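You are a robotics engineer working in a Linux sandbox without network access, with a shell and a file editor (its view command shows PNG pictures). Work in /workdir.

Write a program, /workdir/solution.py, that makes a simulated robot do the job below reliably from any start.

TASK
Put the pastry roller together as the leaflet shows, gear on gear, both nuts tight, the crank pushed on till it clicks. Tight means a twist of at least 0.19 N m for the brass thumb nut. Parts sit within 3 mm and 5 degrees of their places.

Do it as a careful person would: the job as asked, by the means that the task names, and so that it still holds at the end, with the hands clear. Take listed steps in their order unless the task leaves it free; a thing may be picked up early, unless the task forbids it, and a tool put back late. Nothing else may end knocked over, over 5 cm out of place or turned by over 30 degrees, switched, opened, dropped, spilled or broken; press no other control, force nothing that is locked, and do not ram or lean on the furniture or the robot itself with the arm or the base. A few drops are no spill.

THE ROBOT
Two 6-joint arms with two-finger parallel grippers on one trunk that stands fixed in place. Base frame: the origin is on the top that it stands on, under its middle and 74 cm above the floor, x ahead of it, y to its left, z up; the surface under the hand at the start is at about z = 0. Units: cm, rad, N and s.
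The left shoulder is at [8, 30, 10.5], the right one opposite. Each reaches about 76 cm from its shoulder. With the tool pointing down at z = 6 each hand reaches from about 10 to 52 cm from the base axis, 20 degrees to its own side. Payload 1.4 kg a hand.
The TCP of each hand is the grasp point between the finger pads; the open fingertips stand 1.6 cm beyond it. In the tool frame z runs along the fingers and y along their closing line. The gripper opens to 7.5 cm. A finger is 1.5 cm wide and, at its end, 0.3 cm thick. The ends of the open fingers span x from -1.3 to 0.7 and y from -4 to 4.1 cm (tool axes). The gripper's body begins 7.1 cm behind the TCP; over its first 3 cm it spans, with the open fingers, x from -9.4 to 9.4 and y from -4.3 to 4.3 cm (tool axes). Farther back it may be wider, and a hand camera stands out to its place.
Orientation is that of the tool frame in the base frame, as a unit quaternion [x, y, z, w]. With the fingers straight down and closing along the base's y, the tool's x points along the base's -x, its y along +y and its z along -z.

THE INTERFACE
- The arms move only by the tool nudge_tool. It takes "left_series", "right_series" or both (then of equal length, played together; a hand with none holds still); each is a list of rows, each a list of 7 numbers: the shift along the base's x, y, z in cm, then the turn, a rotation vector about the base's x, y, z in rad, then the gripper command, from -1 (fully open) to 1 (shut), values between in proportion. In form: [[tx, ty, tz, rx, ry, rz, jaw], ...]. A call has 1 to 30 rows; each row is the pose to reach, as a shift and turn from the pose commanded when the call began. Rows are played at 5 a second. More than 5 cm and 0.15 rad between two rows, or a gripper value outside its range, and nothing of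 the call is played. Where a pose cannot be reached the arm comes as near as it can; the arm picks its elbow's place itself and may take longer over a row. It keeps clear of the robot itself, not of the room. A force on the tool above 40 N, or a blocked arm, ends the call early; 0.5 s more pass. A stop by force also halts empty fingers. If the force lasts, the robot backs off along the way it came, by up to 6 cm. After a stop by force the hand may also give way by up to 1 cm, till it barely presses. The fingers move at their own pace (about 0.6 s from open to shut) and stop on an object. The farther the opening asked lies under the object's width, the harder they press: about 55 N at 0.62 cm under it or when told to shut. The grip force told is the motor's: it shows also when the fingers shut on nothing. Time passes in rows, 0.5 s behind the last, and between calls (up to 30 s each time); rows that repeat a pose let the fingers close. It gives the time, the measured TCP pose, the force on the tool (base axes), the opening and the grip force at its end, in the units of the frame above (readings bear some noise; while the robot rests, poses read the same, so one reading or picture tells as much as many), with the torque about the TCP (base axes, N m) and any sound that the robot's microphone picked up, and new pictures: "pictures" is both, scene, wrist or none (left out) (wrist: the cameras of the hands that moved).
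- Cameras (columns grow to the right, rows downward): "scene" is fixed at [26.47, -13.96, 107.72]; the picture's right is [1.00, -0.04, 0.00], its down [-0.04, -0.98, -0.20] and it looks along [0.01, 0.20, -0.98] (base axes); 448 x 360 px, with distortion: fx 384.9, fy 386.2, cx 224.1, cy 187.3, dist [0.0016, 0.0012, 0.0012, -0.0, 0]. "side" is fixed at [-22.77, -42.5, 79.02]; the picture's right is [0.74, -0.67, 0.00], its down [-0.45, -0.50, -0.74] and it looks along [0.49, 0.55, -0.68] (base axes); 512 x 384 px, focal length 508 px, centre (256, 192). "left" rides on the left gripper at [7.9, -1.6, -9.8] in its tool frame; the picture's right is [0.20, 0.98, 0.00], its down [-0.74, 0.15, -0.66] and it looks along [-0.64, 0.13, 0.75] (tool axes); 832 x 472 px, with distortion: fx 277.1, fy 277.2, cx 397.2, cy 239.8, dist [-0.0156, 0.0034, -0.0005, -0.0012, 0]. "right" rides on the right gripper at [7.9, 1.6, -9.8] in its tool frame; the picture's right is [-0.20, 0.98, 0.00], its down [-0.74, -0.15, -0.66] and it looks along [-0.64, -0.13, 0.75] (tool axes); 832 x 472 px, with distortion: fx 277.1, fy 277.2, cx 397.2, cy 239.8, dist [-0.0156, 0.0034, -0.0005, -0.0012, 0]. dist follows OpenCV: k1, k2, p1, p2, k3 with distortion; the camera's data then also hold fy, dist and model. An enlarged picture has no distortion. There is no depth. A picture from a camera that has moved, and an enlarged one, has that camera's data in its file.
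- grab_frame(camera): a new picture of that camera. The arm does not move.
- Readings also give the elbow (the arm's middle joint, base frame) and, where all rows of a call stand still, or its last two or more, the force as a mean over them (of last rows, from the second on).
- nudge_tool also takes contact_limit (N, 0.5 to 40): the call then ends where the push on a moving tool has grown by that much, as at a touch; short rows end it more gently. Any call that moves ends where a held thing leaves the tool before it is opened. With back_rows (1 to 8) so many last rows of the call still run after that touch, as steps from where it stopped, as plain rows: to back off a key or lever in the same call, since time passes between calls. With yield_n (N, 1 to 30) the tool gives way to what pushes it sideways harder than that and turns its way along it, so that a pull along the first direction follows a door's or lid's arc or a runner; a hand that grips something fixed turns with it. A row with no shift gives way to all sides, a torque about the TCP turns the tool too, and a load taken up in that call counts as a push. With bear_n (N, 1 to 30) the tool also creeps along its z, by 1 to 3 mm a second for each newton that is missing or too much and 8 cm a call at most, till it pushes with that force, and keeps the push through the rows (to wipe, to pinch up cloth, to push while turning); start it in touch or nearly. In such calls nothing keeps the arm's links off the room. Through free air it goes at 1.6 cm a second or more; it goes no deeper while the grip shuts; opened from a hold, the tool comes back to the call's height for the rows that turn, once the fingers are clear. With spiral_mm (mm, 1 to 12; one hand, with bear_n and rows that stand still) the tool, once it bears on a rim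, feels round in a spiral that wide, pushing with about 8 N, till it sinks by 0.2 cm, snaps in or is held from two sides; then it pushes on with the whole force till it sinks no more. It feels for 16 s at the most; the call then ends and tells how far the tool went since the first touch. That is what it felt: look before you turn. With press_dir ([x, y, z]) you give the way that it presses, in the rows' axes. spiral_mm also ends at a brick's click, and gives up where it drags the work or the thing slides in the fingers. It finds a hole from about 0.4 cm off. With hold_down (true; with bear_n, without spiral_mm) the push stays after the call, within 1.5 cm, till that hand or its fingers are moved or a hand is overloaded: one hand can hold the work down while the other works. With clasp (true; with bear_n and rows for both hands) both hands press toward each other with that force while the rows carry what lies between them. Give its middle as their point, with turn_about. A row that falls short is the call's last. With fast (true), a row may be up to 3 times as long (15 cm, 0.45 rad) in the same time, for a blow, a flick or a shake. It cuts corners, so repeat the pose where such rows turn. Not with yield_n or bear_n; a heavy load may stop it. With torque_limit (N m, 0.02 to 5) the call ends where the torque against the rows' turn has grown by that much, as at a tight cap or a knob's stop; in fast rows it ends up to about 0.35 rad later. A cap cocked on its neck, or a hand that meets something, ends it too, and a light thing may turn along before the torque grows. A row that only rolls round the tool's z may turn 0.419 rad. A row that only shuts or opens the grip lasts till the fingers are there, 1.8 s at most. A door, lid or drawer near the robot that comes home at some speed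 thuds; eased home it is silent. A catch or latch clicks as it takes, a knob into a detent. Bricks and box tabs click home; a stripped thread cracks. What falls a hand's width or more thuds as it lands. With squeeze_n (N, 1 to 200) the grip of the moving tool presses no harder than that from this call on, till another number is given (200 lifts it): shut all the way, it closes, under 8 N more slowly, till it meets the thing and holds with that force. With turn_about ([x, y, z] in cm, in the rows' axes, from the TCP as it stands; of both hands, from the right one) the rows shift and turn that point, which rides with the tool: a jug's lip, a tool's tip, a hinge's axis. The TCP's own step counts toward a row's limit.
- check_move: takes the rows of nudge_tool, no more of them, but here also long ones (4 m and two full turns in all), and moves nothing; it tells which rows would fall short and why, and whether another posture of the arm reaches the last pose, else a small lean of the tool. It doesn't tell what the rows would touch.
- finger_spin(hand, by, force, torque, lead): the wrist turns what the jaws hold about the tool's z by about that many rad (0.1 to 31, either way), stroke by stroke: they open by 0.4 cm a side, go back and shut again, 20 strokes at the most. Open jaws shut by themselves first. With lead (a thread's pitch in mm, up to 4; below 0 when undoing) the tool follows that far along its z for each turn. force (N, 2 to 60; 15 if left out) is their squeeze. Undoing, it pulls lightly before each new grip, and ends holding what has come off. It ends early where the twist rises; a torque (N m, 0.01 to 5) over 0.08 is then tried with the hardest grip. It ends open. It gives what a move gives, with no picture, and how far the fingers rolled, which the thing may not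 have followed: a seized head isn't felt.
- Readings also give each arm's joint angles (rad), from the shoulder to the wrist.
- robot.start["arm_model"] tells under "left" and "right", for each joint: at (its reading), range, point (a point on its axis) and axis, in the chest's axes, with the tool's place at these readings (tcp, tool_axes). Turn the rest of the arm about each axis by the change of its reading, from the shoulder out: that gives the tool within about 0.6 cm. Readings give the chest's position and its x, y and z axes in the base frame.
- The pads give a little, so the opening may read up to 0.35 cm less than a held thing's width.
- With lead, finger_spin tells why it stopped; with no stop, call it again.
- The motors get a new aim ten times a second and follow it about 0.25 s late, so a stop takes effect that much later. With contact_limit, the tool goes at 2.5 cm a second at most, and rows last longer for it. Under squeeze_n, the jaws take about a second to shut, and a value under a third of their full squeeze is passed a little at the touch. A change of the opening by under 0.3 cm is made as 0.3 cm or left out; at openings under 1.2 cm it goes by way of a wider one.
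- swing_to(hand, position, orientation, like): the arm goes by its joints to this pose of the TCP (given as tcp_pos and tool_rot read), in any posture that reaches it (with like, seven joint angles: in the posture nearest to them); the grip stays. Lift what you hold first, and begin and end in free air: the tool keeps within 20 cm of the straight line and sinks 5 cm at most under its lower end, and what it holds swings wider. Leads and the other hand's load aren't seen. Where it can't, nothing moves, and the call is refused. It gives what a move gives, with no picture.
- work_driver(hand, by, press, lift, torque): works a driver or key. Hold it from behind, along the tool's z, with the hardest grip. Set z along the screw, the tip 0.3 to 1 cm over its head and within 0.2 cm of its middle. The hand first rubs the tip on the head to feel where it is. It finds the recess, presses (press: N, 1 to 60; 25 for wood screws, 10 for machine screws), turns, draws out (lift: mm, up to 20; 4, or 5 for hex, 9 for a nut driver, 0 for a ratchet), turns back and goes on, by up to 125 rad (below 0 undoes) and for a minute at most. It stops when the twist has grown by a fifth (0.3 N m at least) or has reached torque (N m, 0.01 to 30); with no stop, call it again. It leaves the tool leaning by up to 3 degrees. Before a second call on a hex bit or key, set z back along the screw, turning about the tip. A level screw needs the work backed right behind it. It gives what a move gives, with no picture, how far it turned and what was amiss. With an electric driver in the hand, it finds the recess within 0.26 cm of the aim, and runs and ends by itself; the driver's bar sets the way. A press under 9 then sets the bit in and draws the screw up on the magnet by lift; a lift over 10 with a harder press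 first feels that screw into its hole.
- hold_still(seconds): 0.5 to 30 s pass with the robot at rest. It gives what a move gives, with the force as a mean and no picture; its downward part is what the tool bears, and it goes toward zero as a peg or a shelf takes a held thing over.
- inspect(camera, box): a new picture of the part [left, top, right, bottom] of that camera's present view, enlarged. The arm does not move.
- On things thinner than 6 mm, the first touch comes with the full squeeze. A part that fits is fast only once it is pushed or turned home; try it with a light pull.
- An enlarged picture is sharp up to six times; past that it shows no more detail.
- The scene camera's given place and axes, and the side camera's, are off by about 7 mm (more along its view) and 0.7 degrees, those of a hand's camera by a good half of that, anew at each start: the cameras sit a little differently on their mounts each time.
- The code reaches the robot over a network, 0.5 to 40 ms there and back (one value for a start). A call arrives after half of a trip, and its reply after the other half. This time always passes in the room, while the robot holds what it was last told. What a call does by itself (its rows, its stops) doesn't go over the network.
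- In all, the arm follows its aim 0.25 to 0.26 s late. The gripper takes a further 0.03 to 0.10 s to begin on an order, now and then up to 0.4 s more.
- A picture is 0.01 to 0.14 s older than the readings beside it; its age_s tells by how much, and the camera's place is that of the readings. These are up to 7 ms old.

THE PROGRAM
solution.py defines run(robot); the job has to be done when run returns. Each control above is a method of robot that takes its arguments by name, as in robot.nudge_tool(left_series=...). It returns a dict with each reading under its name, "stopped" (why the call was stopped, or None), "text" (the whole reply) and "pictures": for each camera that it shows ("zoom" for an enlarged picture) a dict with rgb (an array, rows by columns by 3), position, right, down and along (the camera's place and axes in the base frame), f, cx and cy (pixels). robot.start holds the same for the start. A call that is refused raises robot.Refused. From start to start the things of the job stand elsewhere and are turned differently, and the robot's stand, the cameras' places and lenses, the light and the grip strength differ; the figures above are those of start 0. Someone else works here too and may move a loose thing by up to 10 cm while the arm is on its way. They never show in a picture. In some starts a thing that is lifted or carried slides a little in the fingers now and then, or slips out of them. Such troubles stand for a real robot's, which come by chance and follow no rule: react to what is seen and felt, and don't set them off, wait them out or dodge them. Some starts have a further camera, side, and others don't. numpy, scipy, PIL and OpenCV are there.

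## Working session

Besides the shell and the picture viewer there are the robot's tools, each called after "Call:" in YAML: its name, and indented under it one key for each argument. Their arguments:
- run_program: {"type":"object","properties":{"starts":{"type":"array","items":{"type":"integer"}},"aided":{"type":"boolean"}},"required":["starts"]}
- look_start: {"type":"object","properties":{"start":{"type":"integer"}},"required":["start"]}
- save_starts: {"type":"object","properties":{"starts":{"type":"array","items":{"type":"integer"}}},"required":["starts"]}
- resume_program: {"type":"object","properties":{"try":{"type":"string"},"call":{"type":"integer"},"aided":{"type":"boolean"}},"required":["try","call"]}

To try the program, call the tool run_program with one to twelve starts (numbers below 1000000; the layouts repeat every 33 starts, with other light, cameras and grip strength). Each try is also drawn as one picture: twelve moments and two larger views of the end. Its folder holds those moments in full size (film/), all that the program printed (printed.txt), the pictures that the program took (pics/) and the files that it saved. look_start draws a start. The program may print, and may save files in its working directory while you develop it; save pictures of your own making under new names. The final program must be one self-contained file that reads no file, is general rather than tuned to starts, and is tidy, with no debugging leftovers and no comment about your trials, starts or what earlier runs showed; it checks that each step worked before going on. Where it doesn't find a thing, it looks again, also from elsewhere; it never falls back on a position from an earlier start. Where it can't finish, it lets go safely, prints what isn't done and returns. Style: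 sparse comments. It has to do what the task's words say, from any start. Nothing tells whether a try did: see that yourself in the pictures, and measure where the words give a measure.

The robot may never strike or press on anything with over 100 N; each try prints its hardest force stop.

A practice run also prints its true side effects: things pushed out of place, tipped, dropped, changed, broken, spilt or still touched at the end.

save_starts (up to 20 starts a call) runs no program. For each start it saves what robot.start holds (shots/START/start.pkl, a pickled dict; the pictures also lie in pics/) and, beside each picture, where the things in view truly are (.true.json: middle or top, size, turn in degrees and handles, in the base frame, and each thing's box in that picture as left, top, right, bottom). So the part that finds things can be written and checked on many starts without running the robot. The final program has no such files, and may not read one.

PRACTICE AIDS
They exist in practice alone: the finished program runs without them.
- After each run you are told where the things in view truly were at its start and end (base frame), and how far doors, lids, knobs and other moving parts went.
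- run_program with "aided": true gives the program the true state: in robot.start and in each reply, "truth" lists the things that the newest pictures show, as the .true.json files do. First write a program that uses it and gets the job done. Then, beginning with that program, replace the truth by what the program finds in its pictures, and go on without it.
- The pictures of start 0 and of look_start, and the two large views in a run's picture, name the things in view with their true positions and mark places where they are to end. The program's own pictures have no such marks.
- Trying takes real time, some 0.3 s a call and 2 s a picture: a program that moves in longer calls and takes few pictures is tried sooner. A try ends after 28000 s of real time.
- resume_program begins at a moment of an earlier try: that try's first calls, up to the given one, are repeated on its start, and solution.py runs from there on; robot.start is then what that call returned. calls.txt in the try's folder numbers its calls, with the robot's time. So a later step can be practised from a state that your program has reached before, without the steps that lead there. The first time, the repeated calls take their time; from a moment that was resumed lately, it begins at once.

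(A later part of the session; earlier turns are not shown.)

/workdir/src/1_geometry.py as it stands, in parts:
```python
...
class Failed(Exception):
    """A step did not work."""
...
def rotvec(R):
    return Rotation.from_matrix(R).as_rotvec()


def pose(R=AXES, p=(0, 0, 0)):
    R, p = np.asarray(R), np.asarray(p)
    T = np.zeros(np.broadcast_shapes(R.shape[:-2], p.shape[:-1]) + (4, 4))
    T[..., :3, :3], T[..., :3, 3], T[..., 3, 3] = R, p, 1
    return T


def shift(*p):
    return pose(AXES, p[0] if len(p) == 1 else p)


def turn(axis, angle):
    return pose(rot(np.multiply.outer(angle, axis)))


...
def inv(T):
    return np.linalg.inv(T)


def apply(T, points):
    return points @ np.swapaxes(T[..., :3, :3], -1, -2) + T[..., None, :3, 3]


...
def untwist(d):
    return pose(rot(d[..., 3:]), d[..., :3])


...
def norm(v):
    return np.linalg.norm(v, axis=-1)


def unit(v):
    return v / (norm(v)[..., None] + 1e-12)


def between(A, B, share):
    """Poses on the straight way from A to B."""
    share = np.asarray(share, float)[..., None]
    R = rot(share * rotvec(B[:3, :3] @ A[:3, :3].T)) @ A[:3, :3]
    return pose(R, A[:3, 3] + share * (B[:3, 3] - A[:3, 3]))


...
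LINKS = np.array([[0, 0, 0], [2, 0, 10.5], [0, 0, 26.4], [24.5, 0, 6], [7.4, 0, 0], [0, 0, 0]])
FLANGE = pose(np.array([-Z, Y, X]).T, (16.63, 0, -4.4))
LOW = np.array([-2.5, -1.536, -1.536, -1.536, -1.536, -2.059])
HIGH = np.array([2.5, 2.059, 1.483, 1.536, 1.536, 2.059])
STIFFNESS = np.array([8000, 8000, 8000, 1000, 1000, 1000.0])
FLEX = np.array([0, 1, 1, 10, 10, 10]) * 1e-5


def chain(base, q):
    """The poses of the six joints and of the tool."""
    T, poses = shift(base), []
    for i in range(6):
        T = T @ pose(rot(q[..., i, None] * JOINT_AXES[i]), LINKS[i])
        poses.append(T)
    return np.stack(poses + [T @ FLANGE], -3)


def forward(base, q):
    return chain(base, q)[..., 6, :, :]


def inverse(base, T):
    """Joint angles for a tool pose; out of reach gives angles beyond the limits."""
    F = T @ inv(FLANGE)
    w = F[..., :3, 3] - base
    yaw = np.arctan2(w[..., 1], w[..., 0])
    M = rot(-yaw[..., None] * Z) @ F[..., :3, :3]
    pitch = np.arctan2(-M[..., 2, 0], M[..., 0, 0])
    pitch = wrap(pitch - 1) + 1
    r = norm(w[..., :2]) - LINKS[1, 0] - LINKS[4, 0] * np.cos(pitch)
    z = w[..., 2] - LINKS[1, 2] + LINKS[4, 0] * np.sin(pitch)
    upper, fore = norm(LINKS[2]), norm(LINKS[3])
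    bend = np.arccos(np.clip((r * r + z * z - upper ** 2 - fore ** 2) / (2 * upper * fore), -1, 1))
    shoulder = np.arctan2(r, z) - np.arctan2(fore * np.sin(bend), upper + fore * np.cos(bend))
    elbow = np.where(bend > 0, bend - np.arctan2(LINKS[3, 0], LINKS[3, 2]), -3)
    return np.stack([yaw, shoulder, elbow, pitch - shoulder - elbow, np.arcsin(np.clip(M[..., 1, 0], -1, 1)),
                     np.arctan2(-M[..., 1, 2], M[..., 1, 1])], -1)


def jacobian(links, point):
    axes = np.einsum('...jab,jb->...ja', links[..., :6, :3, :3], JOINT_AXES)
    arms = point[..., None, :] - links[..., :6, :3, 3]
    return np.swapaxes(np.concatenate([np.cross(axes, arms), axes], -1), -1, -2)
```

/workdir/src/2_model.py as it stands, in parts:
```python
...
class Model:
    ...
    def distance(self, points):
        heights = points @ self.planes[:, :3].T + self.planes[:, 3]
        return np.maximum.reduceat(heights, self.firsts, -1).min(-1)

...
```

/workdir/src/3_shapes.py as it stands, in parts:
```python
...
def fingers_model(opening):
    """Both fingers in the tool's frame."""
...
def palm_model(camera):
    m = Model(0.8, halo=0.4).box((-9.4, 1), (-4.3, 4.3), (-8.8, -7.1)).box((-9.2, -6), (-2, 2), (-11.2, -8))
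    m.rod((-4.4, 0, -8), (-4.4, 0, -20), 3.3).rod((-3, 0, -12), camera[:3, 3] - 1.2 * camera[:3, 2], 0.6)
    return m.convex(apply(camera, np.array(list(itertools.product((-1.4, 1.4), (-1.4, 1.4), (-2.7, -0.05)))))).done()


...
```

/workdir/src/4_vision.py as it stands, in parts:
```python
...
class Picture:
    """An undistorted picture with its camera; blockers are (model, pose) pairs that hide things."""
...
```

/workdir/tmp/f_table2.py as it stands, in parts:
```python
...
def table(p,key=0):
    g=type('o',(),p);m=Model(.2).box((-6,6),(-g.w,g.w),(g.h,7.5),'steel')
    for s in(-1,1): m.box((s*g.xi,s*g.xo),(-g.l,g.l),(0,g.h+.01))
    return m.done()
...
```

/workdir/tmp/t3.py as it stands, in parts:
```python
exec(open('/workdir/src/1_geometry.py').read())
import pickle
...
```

```bash
cd /workdir && python3 - <<'EOF'
s=open('src/1_geometry.py').read()
s=s.replace('''def chain(base, q):
    """The poses of the six joints and of the tool."""
    T, poses = shift(base), []''','''def chain(stand, q):
    """The poses of the six joints and of the tool."""
    T, poses = stand, []''')
s=s.replace('''def forward(base, q):
    return chain(base, q)''','''def forward(stand, q):
    return chain(stand, q)''')
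s=s.replace('def inverse(base, T):','def inverse(stand, T):').replace('''    F = T @ inv(FLANGE)
    w = F[..., :3, 3] - base
''','''    F = inv(stand) @ T @ inv(FLANGE)
    w = F[..., :3, 3]
''')
s=s.replace('''FLEX = np.array''','''FRICTION_LAG = np.array([4, 7, 9, 7, 7.5, 8]) * 1e-3
FLEX = np.array''')
s+='''

def gravity_torque(links):
    torque = 0
    for link, point, weight in ((1, LINKS[2], 12), (2, LINKS[3], 10), (6, (-3.5, 0, -11), 10)):
        centre = apply(links[..., link, :, :], np.array([point]))[..., 0, :]
        torque = torque - weight * jacobian(links, centre)[..., 2, :] * (np.arange(6) <= link)
    return torque


def leeway(q):
    """How far the joints are from their nearest limit."""
    return np.minimum(q - LOW, HIGH - q).min(-1)
'''
open('src/1_geometry.py','w').write(s)
s=open('src/2_model.py').read()
s+='''

def depth_into(model, points, most):
    """For each set of points, the least distance to a model, up to most."""
    near = np.all((points > model.low - most) & (points < model.high + most), -1)
    distances = np.full(near.shape, float(most))
    if near.any():
        distances[near] = np.minimum(model.distance(points[near]), most)
    return distances.min(-1)


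def clearance(movers, obstacles, most=2.0, floor=True):
    """For each pose of the movers (model, poses), the gap to the obstacles (model, pose) and the table."""
    gaps = np.full(len(movers[0][1]), float(most))
    for model, poses in movers:
        centres = apply(poses, model.centre[None])[:, 0]
        if floor:
            gaps = np.minimum(gaps, (model.points @ poses[:, 2, :3].T + poses[:, 2, 3]).min(0))
        for other, T in obstacles:
            near = (other.distance(apply(inv(T), centres)) < model.radius + most) & (gaps > -0.3)
            if near.any():
                M = inv(T) @ poses[near]
                gaps[near] = np.minimum.reduce([gaps[near], depth_into(other, apply(M, model.points), most),
                                                depth_into(model, apply(inv(M), other.points), most)])
    return gaps
'''
open('src/2_model.py','w').write(s)
EOF
cat > src/5_arm.py <<'EOF'


# -------------------------------------------------------------------- arms

class Arm:
    """One arm. Joint angles are as the motors read them; poses are true ones, by the calibration."""

    def __init__(self, cell, side):
        self.cell, self.side = cell, side
        self.sign = 1 if side == 'left' else -1
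        start = cell.robot.start
        self.base = shift(np.array(start['chest position']).round(1) * [1, 1, 0] + [6, 30 * self.sign, 0])
        self.take(start)
        view = Picture(start['pictures'][side])
        self.lens = view.f, view.c, view.size
        self.given_mount = inv(forward(self.base, self.q)) @ view.camera
        self.palm = palm_model(self.given_mount)
        self.calibrate(np.zeros(18))
        self.goal, self.aim = self.q.copy(), self.q.copy()
        self.lead, self.trim = np.zeros(6), np.zeros(6)
        self.width, self.held, self.grip = self.opening, None, None

    def calibrate(self, errors):
        self.errors, self.offset = errors, errors[:6]
        self.stand, self.mount = self.base @ untwist(errors[6:12]), self.given_mount @ untwist(errors[12:])

    def take(self, reply):
        self.reading = {key[len(self.side) + 1:]: value for key, value in reply.items() if key.startswith(self.side)}
        self.q = inverse(self.base, pose(Rotation.from_quat(self.reading['tool_rot']).as_matrix(),
                                         self.reading['tcp_pos']))
        self.opening = self.reading['opening']

    def links(self, q):
        return chain(self.stand, q + self.offset + FLEX * gravity_torque(chain(self.base, q)))

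    def pose_at(self, q):
        return self.links(q)[..., 6, :, :]

    def joints_for(self, T):
        q = inverse(self.stand, T) - self.offset
        return q - FLEX * gravity_torque(chain(self.base, q))

    def nearest(self, T):
        """Joint angles that reach the position of T, leaning the tool as far as the limits demand."""
        for _ in range(8):
            q = np.clip(self.joints_for(T), LOW + 0.04, HIGH - 0.04)
            T = pose(self.pose_at(q)[..., :3, :3], T[..., :3, 3])
        return q

    @property
    def tool(self):
        return self.pose_at(self.q)

    @property
    def camera(self):
        return self.tool @ self.mount

    def hand(self, tools, opening=None):
        opening = self.opening if opening is None else opening
        return [(fingers_model(round(opening * 10) / 10), tools), (self.palm, tools)]

    def body(self, q, opening=None, load=True):
        links = self.links(q)
        tools = links[..., 6, :, :]
        parts = self.hand(tools, opening) + [(ARM_LINKS[i], links[..., i, :, :]) for i in (1, 2, 3)]
        return parts + ([(self.held.model, tools @ self.grip)] if self.held and load else [])

    def gaps(self, q, opening=None, ignore=(), load=True, most=2.0):
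        return clearance(self.body(q, opening, load), self.cell.obstacles(self, ignore), most)

    # Moving

    def yielding(self, q, point, force, torque=(0, 0, 0)):
        """How far the aims must lie beyond the joints to exert a force at a point, and a torque."""
        J = jacobian(self.links(q), point)
        return np.einsum('...wj,...w->...j', J, np.concatenate(np.broadcast_arrays(force, torque), -1)) / STIFFNESS

    def play(self, path, extra=0.0, lead=True, **options):
        """Plays joint angles as rows, aiming ahead for friction and weight. Returns the last reply."""
        path, aims = np.atleast_2d(path), []
        for q in path:
            self.lead = np.clip(self.lead + 3 * (q - self.goal), -FRICTION_LAG, FRICTION_LAG) * lead
            self.goal = q
            aims.append(q + self.lead + self.trim)
        aims = aims + np.zeros_like(path) + extra
        if self.held:
            centres = apply(self.pose_at(path) @ self.grip, self.held.model.centre[None])[:, 0]
            aims += self.yielding(path, centres, self.held.kind.weight * Z)
        aims = np.clip(aims, LOW + 0.003, HIGH - 0.003)
        steps = np.diff(forward(self.base, np.vstack([self.aim, aims])), axis=0)
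        parts = np.maximum(norm(steps[:, :3, 3]) / 4.5, norm(steps[:, :3, :3].reshape(-1, 9)) / 0.18).astype(int) + 1
        aims = np.vstack([np.linspace(a, b, n + 1)[1:] for a, b, n in zip(np.vstack([self.aim, aims]), aims, parts)])
        while len(aims):
            now, poses = forward(self.base, self.aim), forward(self.base, aims[:30])
            turns = rotvec(poses[:, :3, :3] @ now[:3, :3].T)
            n = np.argmax(np.r_[norm(turns), 9] > 2.2)
            rows = np.c_[poses[:, :3, 3] - now[:3, 3], turns, np.full(len(poses), 1 - self.width / 3.75)][:n]
            reply = self.cell.call('nudge_tool', **{self.side + '_series': rows.tolist()}, **options)
            self.aim, aims = aims[n - 1], aims[n:]
            if reply['stopped']:
                self.forget_aim()
                break
        return reply

    def forget_aim(self):
        self.goal, self.aim, self.lead = self.q.copy(), self.q + self.trim, np.zeros(6)

    def paced(self, corners, step):
        """Rows along joint-space corners, about step cm apart, starting and ending gently."""
        fine = np.vstack([np.linspace(a, b, 12)[:-1] for a, b in zip(corners, corners[1:])] + [corners[-1]])
        moves = np.diff(forward(self.base, fine), axis=0)
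        lengths = np.maximum(norm(moves[:, :3, 3]), 24 * norm(moves[:, :3, :3].reshape(-1, 9)))
        way = np.r_[0, np.cumsum(np.maximum(lengths, 25 * np.abs(np.diff(fine, axis=0)).max(1)) + 1e-6)]
        n = int(way[-1] / step + 1.9)
        pace = np.minimum(np.minimum(np.arange(1, n + 1), np.arange(n, 0, -1)), 2.5)
        return np.array([np.interp(np.cumsum(pace) / pace.sum() * way[-1], way, joint) for joint in fine.T]).T

    def line(self, T, step=1.0, hold=1, **options):
        """Moves the tool straight to a pose."""
        corners = self.nearest(between(self.pose_at(self.goal), T, np.linspace(0, 1, 7)[1:]))
        path = self.paced(np.vstack([self.goal, corners]), step)
        return self.play(np.vstack([path] + [path[-1]] * hold), **options)

    def raised(self, q, height):
        T = self.pose_at(q)
        return self.nearest(shift(0, 0, max(0, height - T[2, 3])) @ T)

    def travel(self, q, ignore=()):
        """Moves to joint angles along a way that keeps clear of everything."""
        ends = np.array([self.goal, q])
        opening = max(self.opening, self.width)
        tips, room = self.pose_at(ends)[:, :3, 3], self.gaps(ends, opening, ignore)
        random = np.random.default_rng(0)
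        nodes = list(ends) + [self.raised(end, z) for end in ends for z in (12, 21, 29)]
        nodes += [self.raised(ends[0] + share * (ends[1] - ends[0]) + random.normal(0, 0.3, 6), 27)
                  for share in random.random(14)]

        @functools.cache
        def free(i, j):
            path = self.paced(np.array([nodes[i], nodes[j]]), 1.5)
            away = norm(self.pose_at(path)[:, None, :3, 3] - tips)
            needed = np.minimum((room - 0.15 + 0.2 * away).min(1), 1.8)
            return bool(np.all(self.gaps(path, opening, ignore) >= needed))

        ways = [(0, *via, 1) for n in range(3) for via in itertools.permutations(range(2, len(nodes)), n)]
        ways.sort(key=lambda way: sum(norm(nodes[i] - nodes[j]) + 0.05 for i, j in zip(way, way[1:])))
        for way in ways:
            if free(*way[:2]) and free(*way[-2:]) and free(*way[len(way) // 2 - 1:][:2]):
                path = self.paced(np.array([nodes[i] for i in way]), 2.4 if self.held else 3.4)
                reply = self.play(np.vstack([path, q]))
                if reply['stopped'] and not self.held:
                    raise Failed(f'the {self.side} arm was stopped: {reply["stopped"]}')
                return reply
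        raise Failed(f'no free way for the {self.side} arm')

    def park(self):
        self.travel(np.array([0.8 * self.sign, -0.55, 0.1, 1.45, 0, 0]))

    def jaws(self, width, **options):
        self.width = float(np.clip(width, 0, 7.5))
        return self.play([self.goal] * 3, **options)

    # Seeing

    def look(self, points=None, margin=0.0):
        """A picture of the hand's camera; with points, enlarged on them with a margin in cm."""
        if points is None:
            data = self.cell.call('grab_frame', camera=self.side)['pictures'][self.side]
        else:
            f, c, size = self.lens
            local = apply(inv(self.camera), np.atleast_2d(points))
            depth = np.maximum(local[:, 2:], 3)
            low = (f * (local[:, :2] - margin) / depth + c).min(0).clip(0, size - 40)
            high = (f * (local[:, :2] + margin) / depth + c).max(0).clip(low + 30, size)
            box = [int(edge) for edge in (*low, *high)]
            data = self.cell.call('inspect', camera=self.side, box=box)['pictures']['zoom']
        picture = Picture(data, self.camera, self.hand(self.tool))
        picture.arm, picture.q, picture.opening = self, self.q, self.opening
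        return picture

    def viewpoints(self, eyes, targets, roll_steps=24):
        """Joint angles, within the limits, that put the camera at the eyes, looking at the targets."""
        along = unit(targets - eyes)
        right = unit(np.cross(along, [0.1, 0.9, 0.4]))
        cameras = pose(np.stack([right, np.cross(along, right), along], -1), eyes)
        rolls = turn(Z, np.arange(roll_steps) * 2 * np.pi / roll_steps)
        q = self.joints_for((cameras[:, None] @ rolls).reshape(-1, 4, 4) @ inv(self.mount))
        return q[(leeway(q) > 0.06) & (np.abs(q[:, 0]) < 1.7)]
EOF
cat > tmp/t4.py <<'EOF'
exec(open('/workdir/tmp/lib.py').read())
class R: start=pickle.load(open('/workdir/shots/0/start.pkl','rb'))
class C: robot=R
for side in('left','right'):
  a=Arm(C,side);s=a.sign
  print('park',a.pose_at(np.array([0.8*s,-0.55,0.1,1.45,0,0]))[:3,3],a.links(np.array([0.8*s,-0.55,0.1,1.45,0,0]))[2,:3,3])
  for eye,t in(((24,28,40),(33,34,0)),((24,28,40),(36,30,0)),((26,14,40),(33,4,0)),((22,18,42),(36,5,0)),((20,42,40),(32,54,0)),((30,25,36),(34,25,0)),((20,24,45),(36,20,0))):
    q=a.viewpoints(np.array([eye])*[1.,s,1],np.array([t])*[1.,s,1])
    print(side,eye,t,len(q),[(a.pose_at(x)[:3,3].round(0),x.round(1)) for x in q[[0,-1]]] if len(q) else '')
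EOF
python3 tmp/t4.py
```

```text
park [17.679 42.025 26.28 ] [-2.219 21.538 33.008]
left (24, 28, 40) (33, 34, 0) 2 [(array([27., 30., 28.]), array([ 0.7, -0.8,  0.5,  1.2, -0.6, -2. ])), (array([27., 30., 28.]), array([ 0.7, -0.6,  0.4,  1.4, -0.8, -1.5]))]
left (24, 28, 40) (36, 30, 0) 1 [(array([28., 28., 28.]), array([ 0.7, -0.6,  0.5,  1.3, -0.9, -1.6])), (array([28., 28., 28.]), array([ 0.7, -0.6,  0.5,  1.3, -0.9, -1.6]))]
left (26, 14, 40) (33, 4, 0) 3 [(array([28., 11., 28.]), array([-1.2, -0.3,  0.3,  1.3,  0.8,  1.9])), (array([28., 11., 28.]), array([-0.2, -0.1,  0.1,  1.4, -0.9, -1.3]))]
left (22, 18, 42) (36, 5, 0) 3 [(array([26., 15., 31.]), array([-1.3, -0.5,  0.4,  1.2,  0.9,  1.9])), (array([26., 14., 31.]), array([ 0. , -0.3,  0.3,  1.4, -1. , -1.3]))]
left (20, 42, 40) (32, 54, 0) 3 [(array([24., 46., 29.]), array([ 1.5, -0.7,  0.6,  1.1, -0.9, -1.8])), (array([23., 46., 28.]), array([-0. , -0.5,  0.4,  1.4,  1. ,  1.6]))]
left (30, 25, 36) (34, 25, 0) 2 [(array([32., 25., 23.]), array([ 0.4, -0.4,  0.5,  1.2, -0.7, -1.7])), (array([32., 25., 23.]), array([ 0.4, -0.2,  0.3,  1.4, -0.8, -1.3]))]
left (20, 24, 45) (36, 20, 0) 1 [(array([25., 23., 33.]), array([ 0.6, -0.8,  0.3,  1.4, -0.9, -1.8])), (array([25., 23., 33.]), array([ 0.6, -0.8,  0.3,  1.4, -0.9, -1.8]))]
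park [ 17.679 -42.025  26.28 ] [ -2.219 -21.538  33.008]
right (24, 28, 40) (33, 34, 0) 1 [(array([ 27., -30.,  28.]), array([-0.7, -0.7,  0.5,  1.3,  0.7,  1.8])), (array([ 27., -30.,  28.]), array([-0.7, -0.7,  0.5,  1.3,  0.7,  1.8]))]
right (24, 28, 40) (36, 30, 0) 2 [(array([ 28., -28.,  28.]), array([-0.7, -0.6,  0.4,  1.4,  0.9,  1.5])), (array([ 28., -28.,  28.]), array([-0.7, -0.8,  0.6,  1.2,  0.8,  1.9]))]
right (26, 14, 40) (33, 4, 0) 3 [(array([ 28., -11.,  28.]), array([ 0.2, -0.4,  0.4,  1. ,  0.9,  1.9])), (array([ 28., -11.,  28.]), array([ 0.1, -0.2,  0.2,  1.3,  0.9,  1.5]))]
right (22, 18, 42) (36, 5, 0) 3 [(array([ 26., -14.,  31.]), array([-0. , -0.6,  0.5,  1.1,  1. ,  1.7])), (array([ 26., -14.,  31.]), array([-0. , -0.3,  0.2,  1.4,  1. ,  1.3]))]
right (20, 42, 40) (32, 54, 0) 3 [(array([ 24., -45.,  28.]), array([-1.5, -0.4,  0.4,  1.4,  1. ,  1.3])), (array([ 23., -46.,  29.]), array([ 0. , -0.5,  0.5,  1.4, -1. , -1.7]))]
right (30, 25, 36) (34, 25, 0) 3 [(array([ 32., -25.,  23.]), array([-0.4, -0.3,  0.3,  1.3,  0.8,  1.4])), (array([ 32., -25.,  24.]), array([ 0.8, -0.4,  0.4,  1.3, -0.8, -1.9]))]
right (20, 24, 45) (36, 20, 0) 1 [(array([ 24., -23.,  33.]), array([-0.6, -0.7,  0.3,  1.5,  0.9,  1.7])), (array([ 24., -23.,  33.]), array([-0.6, -0.7,  0.3,  1.5,  0.9,  1.7]))]
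```

```bash
cd /workdir && ls -la . src tmp runs && cat src/1_geometry.py src/2_model.py
```

```text
.:
total 96
drwxr-xr-x  8 agent agent 4096 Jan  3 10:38 .
drwxr-xr-x 22 root  root  4096 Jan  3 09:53 ..
-rw-r--r--  1 agent agent 4811 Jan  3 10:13 ex.py
-rw-r--r--  1 agent agent 1452 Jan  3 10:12 kin.py
-rw-r--r--  1 agent agent 1737 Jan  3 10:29 m_cal.py
-rw-r--r--  1 agent agent 2013 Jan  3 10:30 m_cal2.py
-rw-r--r--  1 agent agent 1740 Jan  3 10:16 m_frame.py
-rw-r--r--  1 agent agent 2303 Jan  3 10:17 m_frame2.py
-rw-r--r--  1 agent agent  932 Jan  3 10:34 m_kp.py
-rw-r--r--  1 agent agent 2529 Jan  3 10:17 m_parts.py
-rw-r--r--  1 agent agent  437 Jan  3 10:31 m_step.py
-rw-r--r--  1 agent agent  651 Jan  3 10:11 mont.py
drwxr-xr-x  2 agent agent 4096 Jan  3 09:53 pics
drwxr-xr-x  9 agent agent 4096 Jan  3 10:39 runs
drwxr-xr-x 38 agent agent 4096 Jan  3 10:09 shots
-rw-r--r--  1 agent agent 8614 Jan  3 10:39 solution.py
drwxr-xr-x  2 agent agent 4096 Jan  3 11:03 src
drwxr-xr-x  3 agent agent 4096 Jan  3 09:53 start0
drwxr-xr-x  2 agent agent 4096 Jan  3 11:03 tmp
-rw-r--r--  1 agent agent 7327 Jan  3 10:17 vis0.py

runs:
total 36
drwxr-xr-x 9 agent agent 4096 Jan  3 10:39 .
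drwxr-xr-x 8 agent agent 4096 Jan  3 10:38 ..
drwxr-xr-x 3 agent agent 4096 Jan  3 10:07 002_start1
drwxr-xr-x 4 agent agent 4096 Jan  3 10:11 004_start0
drwxr-xr-x 4 agent agent 4096 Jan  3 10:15 005_start0
drwxr-xr-x 4 agent agent 4096 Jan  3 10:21 006_start0
drwxr-xr-x 4 agent agent 4096 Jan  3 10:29 007_start2
drwxr-xr-x 4 agent agent 4096 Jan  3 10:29 007_start9
drwxr-xr-x 4 agent agent 4096 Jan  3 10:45 008_start0

src:
total 52
drwxr-xr-x 2 agent agent  4096 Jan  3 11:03 .
drwxr-xr-x 8 agent agent  4096 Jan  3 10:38 ..
-rw-r--r-- 1 agent agent  4439 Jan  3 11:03 1_geometry.py
-rw-r--r-- 1 agent agent  6911 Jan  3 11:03 2_model.py
-rw-r--r-- 1 agent agent  3866 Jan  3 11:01 3_shapes.py
-rw-r--r-- 1 agent agent 11382 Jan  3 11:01 4_vision.py
-rw-r--r-- 1 agent agent  9546 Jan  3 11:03 5_arm.py

tmp:
total 98828
drwxr-xr-x 2 agent agent     4096 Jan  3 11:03 .
drwxr-xr-x 8 agent agent     4096 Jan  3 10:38 ..
-rw-r--r-- 1 agent agent  1037029 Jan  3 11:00 a.png
-rw-r--r-- 1 agent agent  3104231 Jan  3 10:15 b.png
-rw-r--r-- 1 agent agent  1662042 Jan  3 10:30 cal.pkl
-rw-r--r-- 1 agent agent    50585 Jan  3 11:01 cal2.pkl
-rw-r--r-- 1 agent agent     4704 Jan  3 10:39 exA.py
-rw-r--r-- 1 agent agent     2664 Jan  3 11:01 f_cal.py
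-rw-r--r-- 1 agent agent     1524 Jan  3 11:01 f_cal2.py
-rw-r--r-- 1 agent agent     2256 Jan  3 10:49 f_finger.py
-rw-r--r-- 1 agent agent     1590 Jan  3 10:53 f_frame.py
-rw-r--r-- 1 agent agent     1501 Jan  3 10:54 f_frame2.py
-rw-r--r-- 1 agent agent     1949 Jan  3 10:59 f_parts.py
-rw-r--r-- 1 agent agent     1652 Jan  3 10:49 f_roller.py
-rw-r--r-- 1 agent agent     1073 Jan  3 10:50 f_roller2.py
-rw-r--r-- 1 agent agent      528 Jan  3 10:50 f_roller3.py
-rw-r--r-- 1 agent agent     1428 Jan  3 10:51 f_roller4.py
-rw-r--r-- 1 agent agent     1822 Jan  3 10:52 f_sock.py
-rw-r--r-- 1 agent agent     1648 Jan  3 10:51 f_table.py
-rw-r--r-- 1 agent agent     2225 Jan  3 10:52 f_table2.py
-rw-r--r-- 1 agent agent     3081 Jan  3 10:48 lib.py
-rw-r--r-- 1 agent agent  3442030 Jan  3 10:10 scenes0.png
-rw-r--r-- 1 agent agent  3364495 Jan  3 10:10 scenes1.png
-rw-r--r-- 1 agent agent  3391032 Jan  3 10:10 scenes2.png
-rw-r--r-- 1 agent agent     1445 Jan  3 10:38 t1.py
-rw-r--r-- 1 agent agent     1218 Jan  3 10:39 t2.py
-rw-r--r-- 1 agent agent     1174 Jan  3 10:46 t3.py
-rw-r--r-- 1 agent agent      657 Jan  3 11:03 t4.py
-rw-r--r-- 1 agent agent 14185840 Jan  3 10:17 views.pkl
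-rw-r--r-- 1 agent agent 70856388 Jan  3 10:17 views2.pkl
"""Assembles the pastry roller. Units: cm, rad, N. Poses are 4x4 matrices."""
import functools
import itertools

import cv2
import numpy as np
from scipy.optimize import least_squares
from scipy.spatial import ConvexHull
from scipy.spatial.transform import Rotation

X, Y, Z = AXES = np.eye(3)
DEG = np.pi / 180


class Failed(Exception):
    """A step did not work."""


# ---------------------------------------------------------------- geometry

def rot(vector):
    return Rotation.from_rotvec(np.array(vector, float)).as_matrix()


def rotvec(R):
    return Rotation.from_matrix(R).as_rotvec()


def pose(R=AXES, p=(0, 0, 0)):
    R, p = np.asarray(R), np.asarray(p)
    T = np.zeros(np.broadcast_shapes(R.shape[:-2], p.shape[:-1]) + (4, 4))
    T[..., :3, :3], T[..., :3, 3], T[..., 3, 3] = R, p, 1
    return T


def shift(*p):
    return pose(AXES, p[0] if len(p) == 1 else p)


def turn(axis, angle):
    return pose(rot(np.multiply.outer(angle, axis)))


def flat(x, y, yaw, z=0.0):
    return pose(rot(np.multiply.outer(yaw, Z)), np.stack(np.broadcast_arrays(x, y, z), -1))


def inv(T):
    return np.linalg.inv(T)


def apply(T, points):
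    return points @ np.swapaxes(T[..., :3, :3], -1, -2) + T[..., None, :3, 3]


def twist(T):
    return np.concatenate([T[..., :3, 3], rotvec(T[..., :3, :3])], -1)


def untwist(d):
    return pose(rot(d[..., 3:]), d[..., :3])


def heading(T):
    return np.arctan2(T[..., 1, 0], T[..., 0, 0])


def wrap(angle):
    return (angle + np.pi) % (2 * np.pi) - np.pi


def norm(v):
    return np.linalg.norm(v, axis=-1)


def unit(v):
    return v / (norm(v)[..., None] + 1e-12)


def between(A, B, share):
    """Poses on the straight way from A to B."""
    share = np.asarray(share, float)[..., None]
    R = rot(share * rotvec(B[:3, :3] @ A[:3, :3].T)) @ A[:3, :3]
    return pose(R, A[:3, 3] + share * (B[:3, 3] - A[:3, 3]))


# -------------------------------------------------------------- kinematics

JOINT_AXES = np.array([Z, Y, Y, Y, Z, X])
LINKS = np.array([[0, 0, 0], [2, 0, 10.5], [0, 0, 26.4], [24.5, 0, 6], [7.4, 0, 0], [0, 0, 0]])
FLANGE = pose(np.array([-Z, Y, X]).T, (16.63, 0, -4.4))
LOW = np.array([-2.5, -1.536, -1.536, -1.536, -1.536, -2.059])
HIGH = np.array([2.5, 2.059, 1.483, 1.536, 1.536, 2.059])
STIFFNESS = np.array([8000, 8000, 8000, 1000, 1000, 1000.0])
FRICTION_LAG = np.array([4, 7, 9, 7, 7.5, 8]) * 1e-3
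FLEX = np.array([0, 1, 1, 10, 10, 10]) * 1e-5


def chain(stand, q):
    """The poses of the six joints and of the tool."""
    T, poses = stand, []
    for i in range(6):
        T = T @ pose(rot(q[..., i, None] * JOINT_AXES[i]), LINKS[i])
        poses.append(T)
    return np.stack(poses + [T @ FLANGE], -3)


def forward(stand, q):
    return chain(stand, q)[..., 6, :, :]


def inverse(stand, T):
    """Joint angles for a tool pose; out of reach gives angles beyond the limits."""
    F = inv(stand) @ T @ inv(FLANGE)
    w = F[..., :3, 3]
    yaw = np.arctan2(w[..., 1], w[..., 0])
    M = rot(-yaw[..., None] * Z) @ F[..., :3, :3]
    pitch = np.arctan2(-M[..., 2, 0], M[..., 0, 0])
    pitch = wrap(pitch - 1) + 1
    r = norm(w[..., :2]) - LINKS[1, 0] - LINKS[4, 0] * np.cos(pitch)
    z = w[..., 2] - LINKS[1, 2] + LINKS[4, 0] * np.sin(pitch)
    upper, fore = norm(LINKS[2]), norm(LINKS[3])
    bend = np.arccos(np.clip((r * r + z * z - upper ** 2 - fore ** 2) / (2 * upper * fore), -1, 1))
    shoulder = np.arctan2(r, z) - np.arctan2(fore * np.sin(bend), upper + fore * np.cos(bend))
    elbow = np.where(bend > 0, bend - np.arctan2(LINKS[3, 0], LINKS[3, 2]), -3)
    return np.stack([yaw, shoulder, elbow, pitch - shoulder - elbow, np.arcsin(np.clip(M[..., 1, 0], -1, 1)),
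                     np.arctan2(-M[..., 1, 2], M[..., 1, 1])], -1)


def jacobian(links, point):
    axes = np.einsum('...jab,jb->...ja', links[..., :6, :3, :3], JOINT_AXES)
    arms = point[..., None, :] - links[..., :6, :3, 3]
    return np.swapaxes(np.concatenate([np.cross(axes, arms), axes], -1), -1, -2)


def gravity_torque(links):
    torque = 0
    for link, point, weight in ((1, LINKS[2], 12), (2, LINKS[3], 10), (6, (-3.5, 0, -11), 10)):
        centre = apply(links[..., link, :, :], np.array([point]))[..., 0, :]
        torque = torque - weight * jacobian(links, centre)[..., 2, :] * (np.arange(6) <= link)
    return torque


def leeway(q):
    """How far the joints are from their nearest limit."""
    return np.minimum(q - LOW, HIGH - q).min(-1)


# ------------------------------------------------------------------ shapes

class Model:
    """A union of convex solids with sampled edges and surface, for seeing and for keeping clear."""

    def __init__(self, spacing, colour=None, halo=0.05, contour=False):
        self.spacing, self.colour, self.halo, self.contour = spacing, colour, halo, contour
        self.solids, self.corners, self.edges, self.skin, self.colours = [], [], [], [], []

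    def _line(self, a, b, n1, n2, radius=0.0):
        n = int(norm(b - a) / self.spacing + 1.37)
        points = a + (np.arange(n)[:, None] + 0.5) / n * (b - a)
        self.edges.append(np.hstack([points, np.tile(np.r_[unit(b - a), n1, n2, radius], (n, 1))]))

    def _solid(self, corners, colour):
        hull = ConvexHull(corners)
        planes = hull.equations[np.unique(hull.equations.round(4) + 0.0, axis=0, return_index=True)[1]]
        self.solids.append(planes)
        self.corners.append(corners)
        triangles = corners[hull.simplices]
        area = norm(np.cross(triangles[:, 1] - triangles[:, 0], triangles[:, 2] - triangles[:, 0])) / 2
        random = np.random.default_rng(len(self.solids))
        picks = random.choice(len(area), int(area.sum() / (2.5 * self.spacing) ** 2) + 4, p=area / area.sum())
        points = np.einsum('nk,nkd->nd', random.dirichlet(np.ones(3), len(picks)), triangles[picks])
        self.skin.append(np.hstack([points, hull.equations[picks, :3]]))
        self.colours += [colour or self.colour or ''] * len(picks)
        return planes

    def convex(self, corners, colour=None):
        corners = np.array(corners, float)
        planes = self._solid(corners, colour)
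        on = np.abs(corners @ planes[:, :3].T + planes[:, 3]) < 1e-5
        for i, j in itertools.combinations(range(len(planes)), 2):
            ends = corners[on[:, i] & on[:, j]]
            if len(ends) > 1 and planes[i, :3] @ planes[j, :3] < 0.97:
                self._line(ends[0], ends[-1], planes[i, :3], planes[j, :3])
        return self

    def box(self, xs, ys, zs, colour=None):
        return self.convex(list(itertools.product(xs, ys, zs)), colour)

    def ring(self, centre, normal, radius, hole=True):
        n = int(2 * np.pi * radius / self.spacing + 10.37)
        out = spokes(normal, n)
        normal = np.tile(normal, (n, 1))
        self.edges.append(np.c_[centre + radius * out, np.cross(normal, out), normal,
                                normal if hole else out, np.zeros(n)])
        return self

    def rod(self, a, b, radius, colour=None):
        a, b = np.array(a, float), np.array(b, float)
        axis = unit(b - a)
        self._solid(np.vstack([end + radius * spokes(axis, 16) for end in (a, b)]), colour)
        for end, side in ((a, -1), (b, 1)):
            self.ring(end, side * axis, radius, hole=False)
            self._line(a, b, 0 * axis, 0 * axis, side * radius)
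        return self

    def done(self, bevel=0.0):
        self.planes, self.bevel = np.vstack(self.solids), bevel
        self.firsts = np.cumsum([0] + [len(s) for s in self.solids[:-1]])
        edges, skin = np.vstack(self.edges), np.vstack(self.skin)
        point, n1, n2 = edges[:, :3], edges[:, 6:9], edges[:, 9:12]
        keep = np.ones(len(edges), bool)
        for a, b in ((n1, n2), (n2, n1)):
            beyond = unit(b - a * np.sum(a * b, 1, keepdims=True))
            keep &= self.distance(point + 0.03 * beyond - 0.002 * a) > 0
            keep &= self.distance(point + 0.03 * a) > 0
        sharp = np.sum(n1 * n2, 1) < 0.999
        edges[sharp, :3] -= bevel * (n1 + n2)[sharp]
        self.edges = edges[keep | ~sharp | (edges[:, 12] != 0)]
        outside = self.distance(skin[:, :3] + 0.02 * skin[:, 3:]) > 0
        self.skin, self.colours = skin[outside], np.array(self.colours)[outside]
        points = np.vstack([self.edges[self.edges[:, 12] == 0, :3], self.skin[:, :3]])
        self.low, self.high = points.min(0), points.max(0)
        self.centre, self.radius = (self.low + self.high) / 2, norm(self.high - self.low) / 2
        self.points = points[np.unique(np.round(points / max(0.5, self.spacing)), axis=0, return_index=True)[1]]
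        return self

    def distance(self, points):
        heights = points @ self.planes[:, :3].T + self.planes[:, 3]
        return np.maximum.reduceat(heights, self.firsts, -1).min(-1)

    def hides(self, eye, points, grow):
        """Whether the line of sight to each point passes through the model."""
        start = self.planes[:, :3] @ eye + self.planes[:, 3] - grow
        rate = (points - eye) @ self.planes[:, :3].T + 1e-9
        crossing = -start / rate
        enter = np.maximum.reduceat(np.where(rate < 0, crossing, 0), self.firsts, -1)
        leave = np.minimum.reduceat(np.where(rate > 0, crossing, 1), self.firsts, -1)
        return (np.maximum(enter, 0) < np.minimum(leave, 1)).any(-1)


def spokes(axis, n):
    first = unit(np.cross(axis, AXES[np.argmin(np.abs(axis))]))
    return rot(np.outer(np.arange(n) * 2 * np.pi / n, axis)) @ first


def outline(edges, eyes, contour=False):
    """Edge points as seen from each eye, and whether they face it."""
    point, tangent, radius = edges[:, :3], edges[:, 3:6], edges[:, 12:]
    view = eyes[..., None, :] - point
    across = view - tangent * np.sum(view * tangent, -1, keepdims=True)
    away = norm(across)[..., None] + 1e-6
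    lean = np.clip(radius / away, -1, 1)
    point = point + radius / away * (lean * across + np.sqrt(1 - lean ** 2) * np.cross(tangent, across))
    one, other = np.sum(view * edges[:, 6:9], -1) > 0, np.sum(view * edges[:, 9:12], -1) > 0
    return point, (one ^ other if contour else one | other) | (radius[:, 0] != 0)


def depth_into(model, points, most):
    """For each set of points, the least distance to a model, up to most."""
    near = np.all((points > model.low - most) & (points < model.high + most), -1)
    distances = np.full(near.shape, float(most))
    if near.any():
        distances[near] = np.minimum(model.distance(points[near]), most)
    return distances.min(-1)


def clearance(movers, obstacles, most=2.0, floor=True):
    """For each pose of the movers (model, poses), the gap to the obstacles (model, pose) and the table."""
    gaps = np.full(len(movers[0][1]), float(most))
    for model, poses in movers:
        centres = apply(poses, model.centre[None])[:, 0]
        if floor:
            gaps = np.minimum(gaps, (model.points @ poses[:, 2, :3].T + poses[:, 2, 3]).min(0))
        for other, T in obstacles:
            near = (other.distance(apply(inv(T), centres)) < model.radius + most) & (gaps > -0.3)
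            if near.any():
                M = inv(T) @ poses[near]
                gaps[near] = np.minimum.reduce([gaps[near], depth_into(other, apply(M, model.points), most),
                                                depth_into(model, apply(inv(M), other.points), most)])
    return gaps
```

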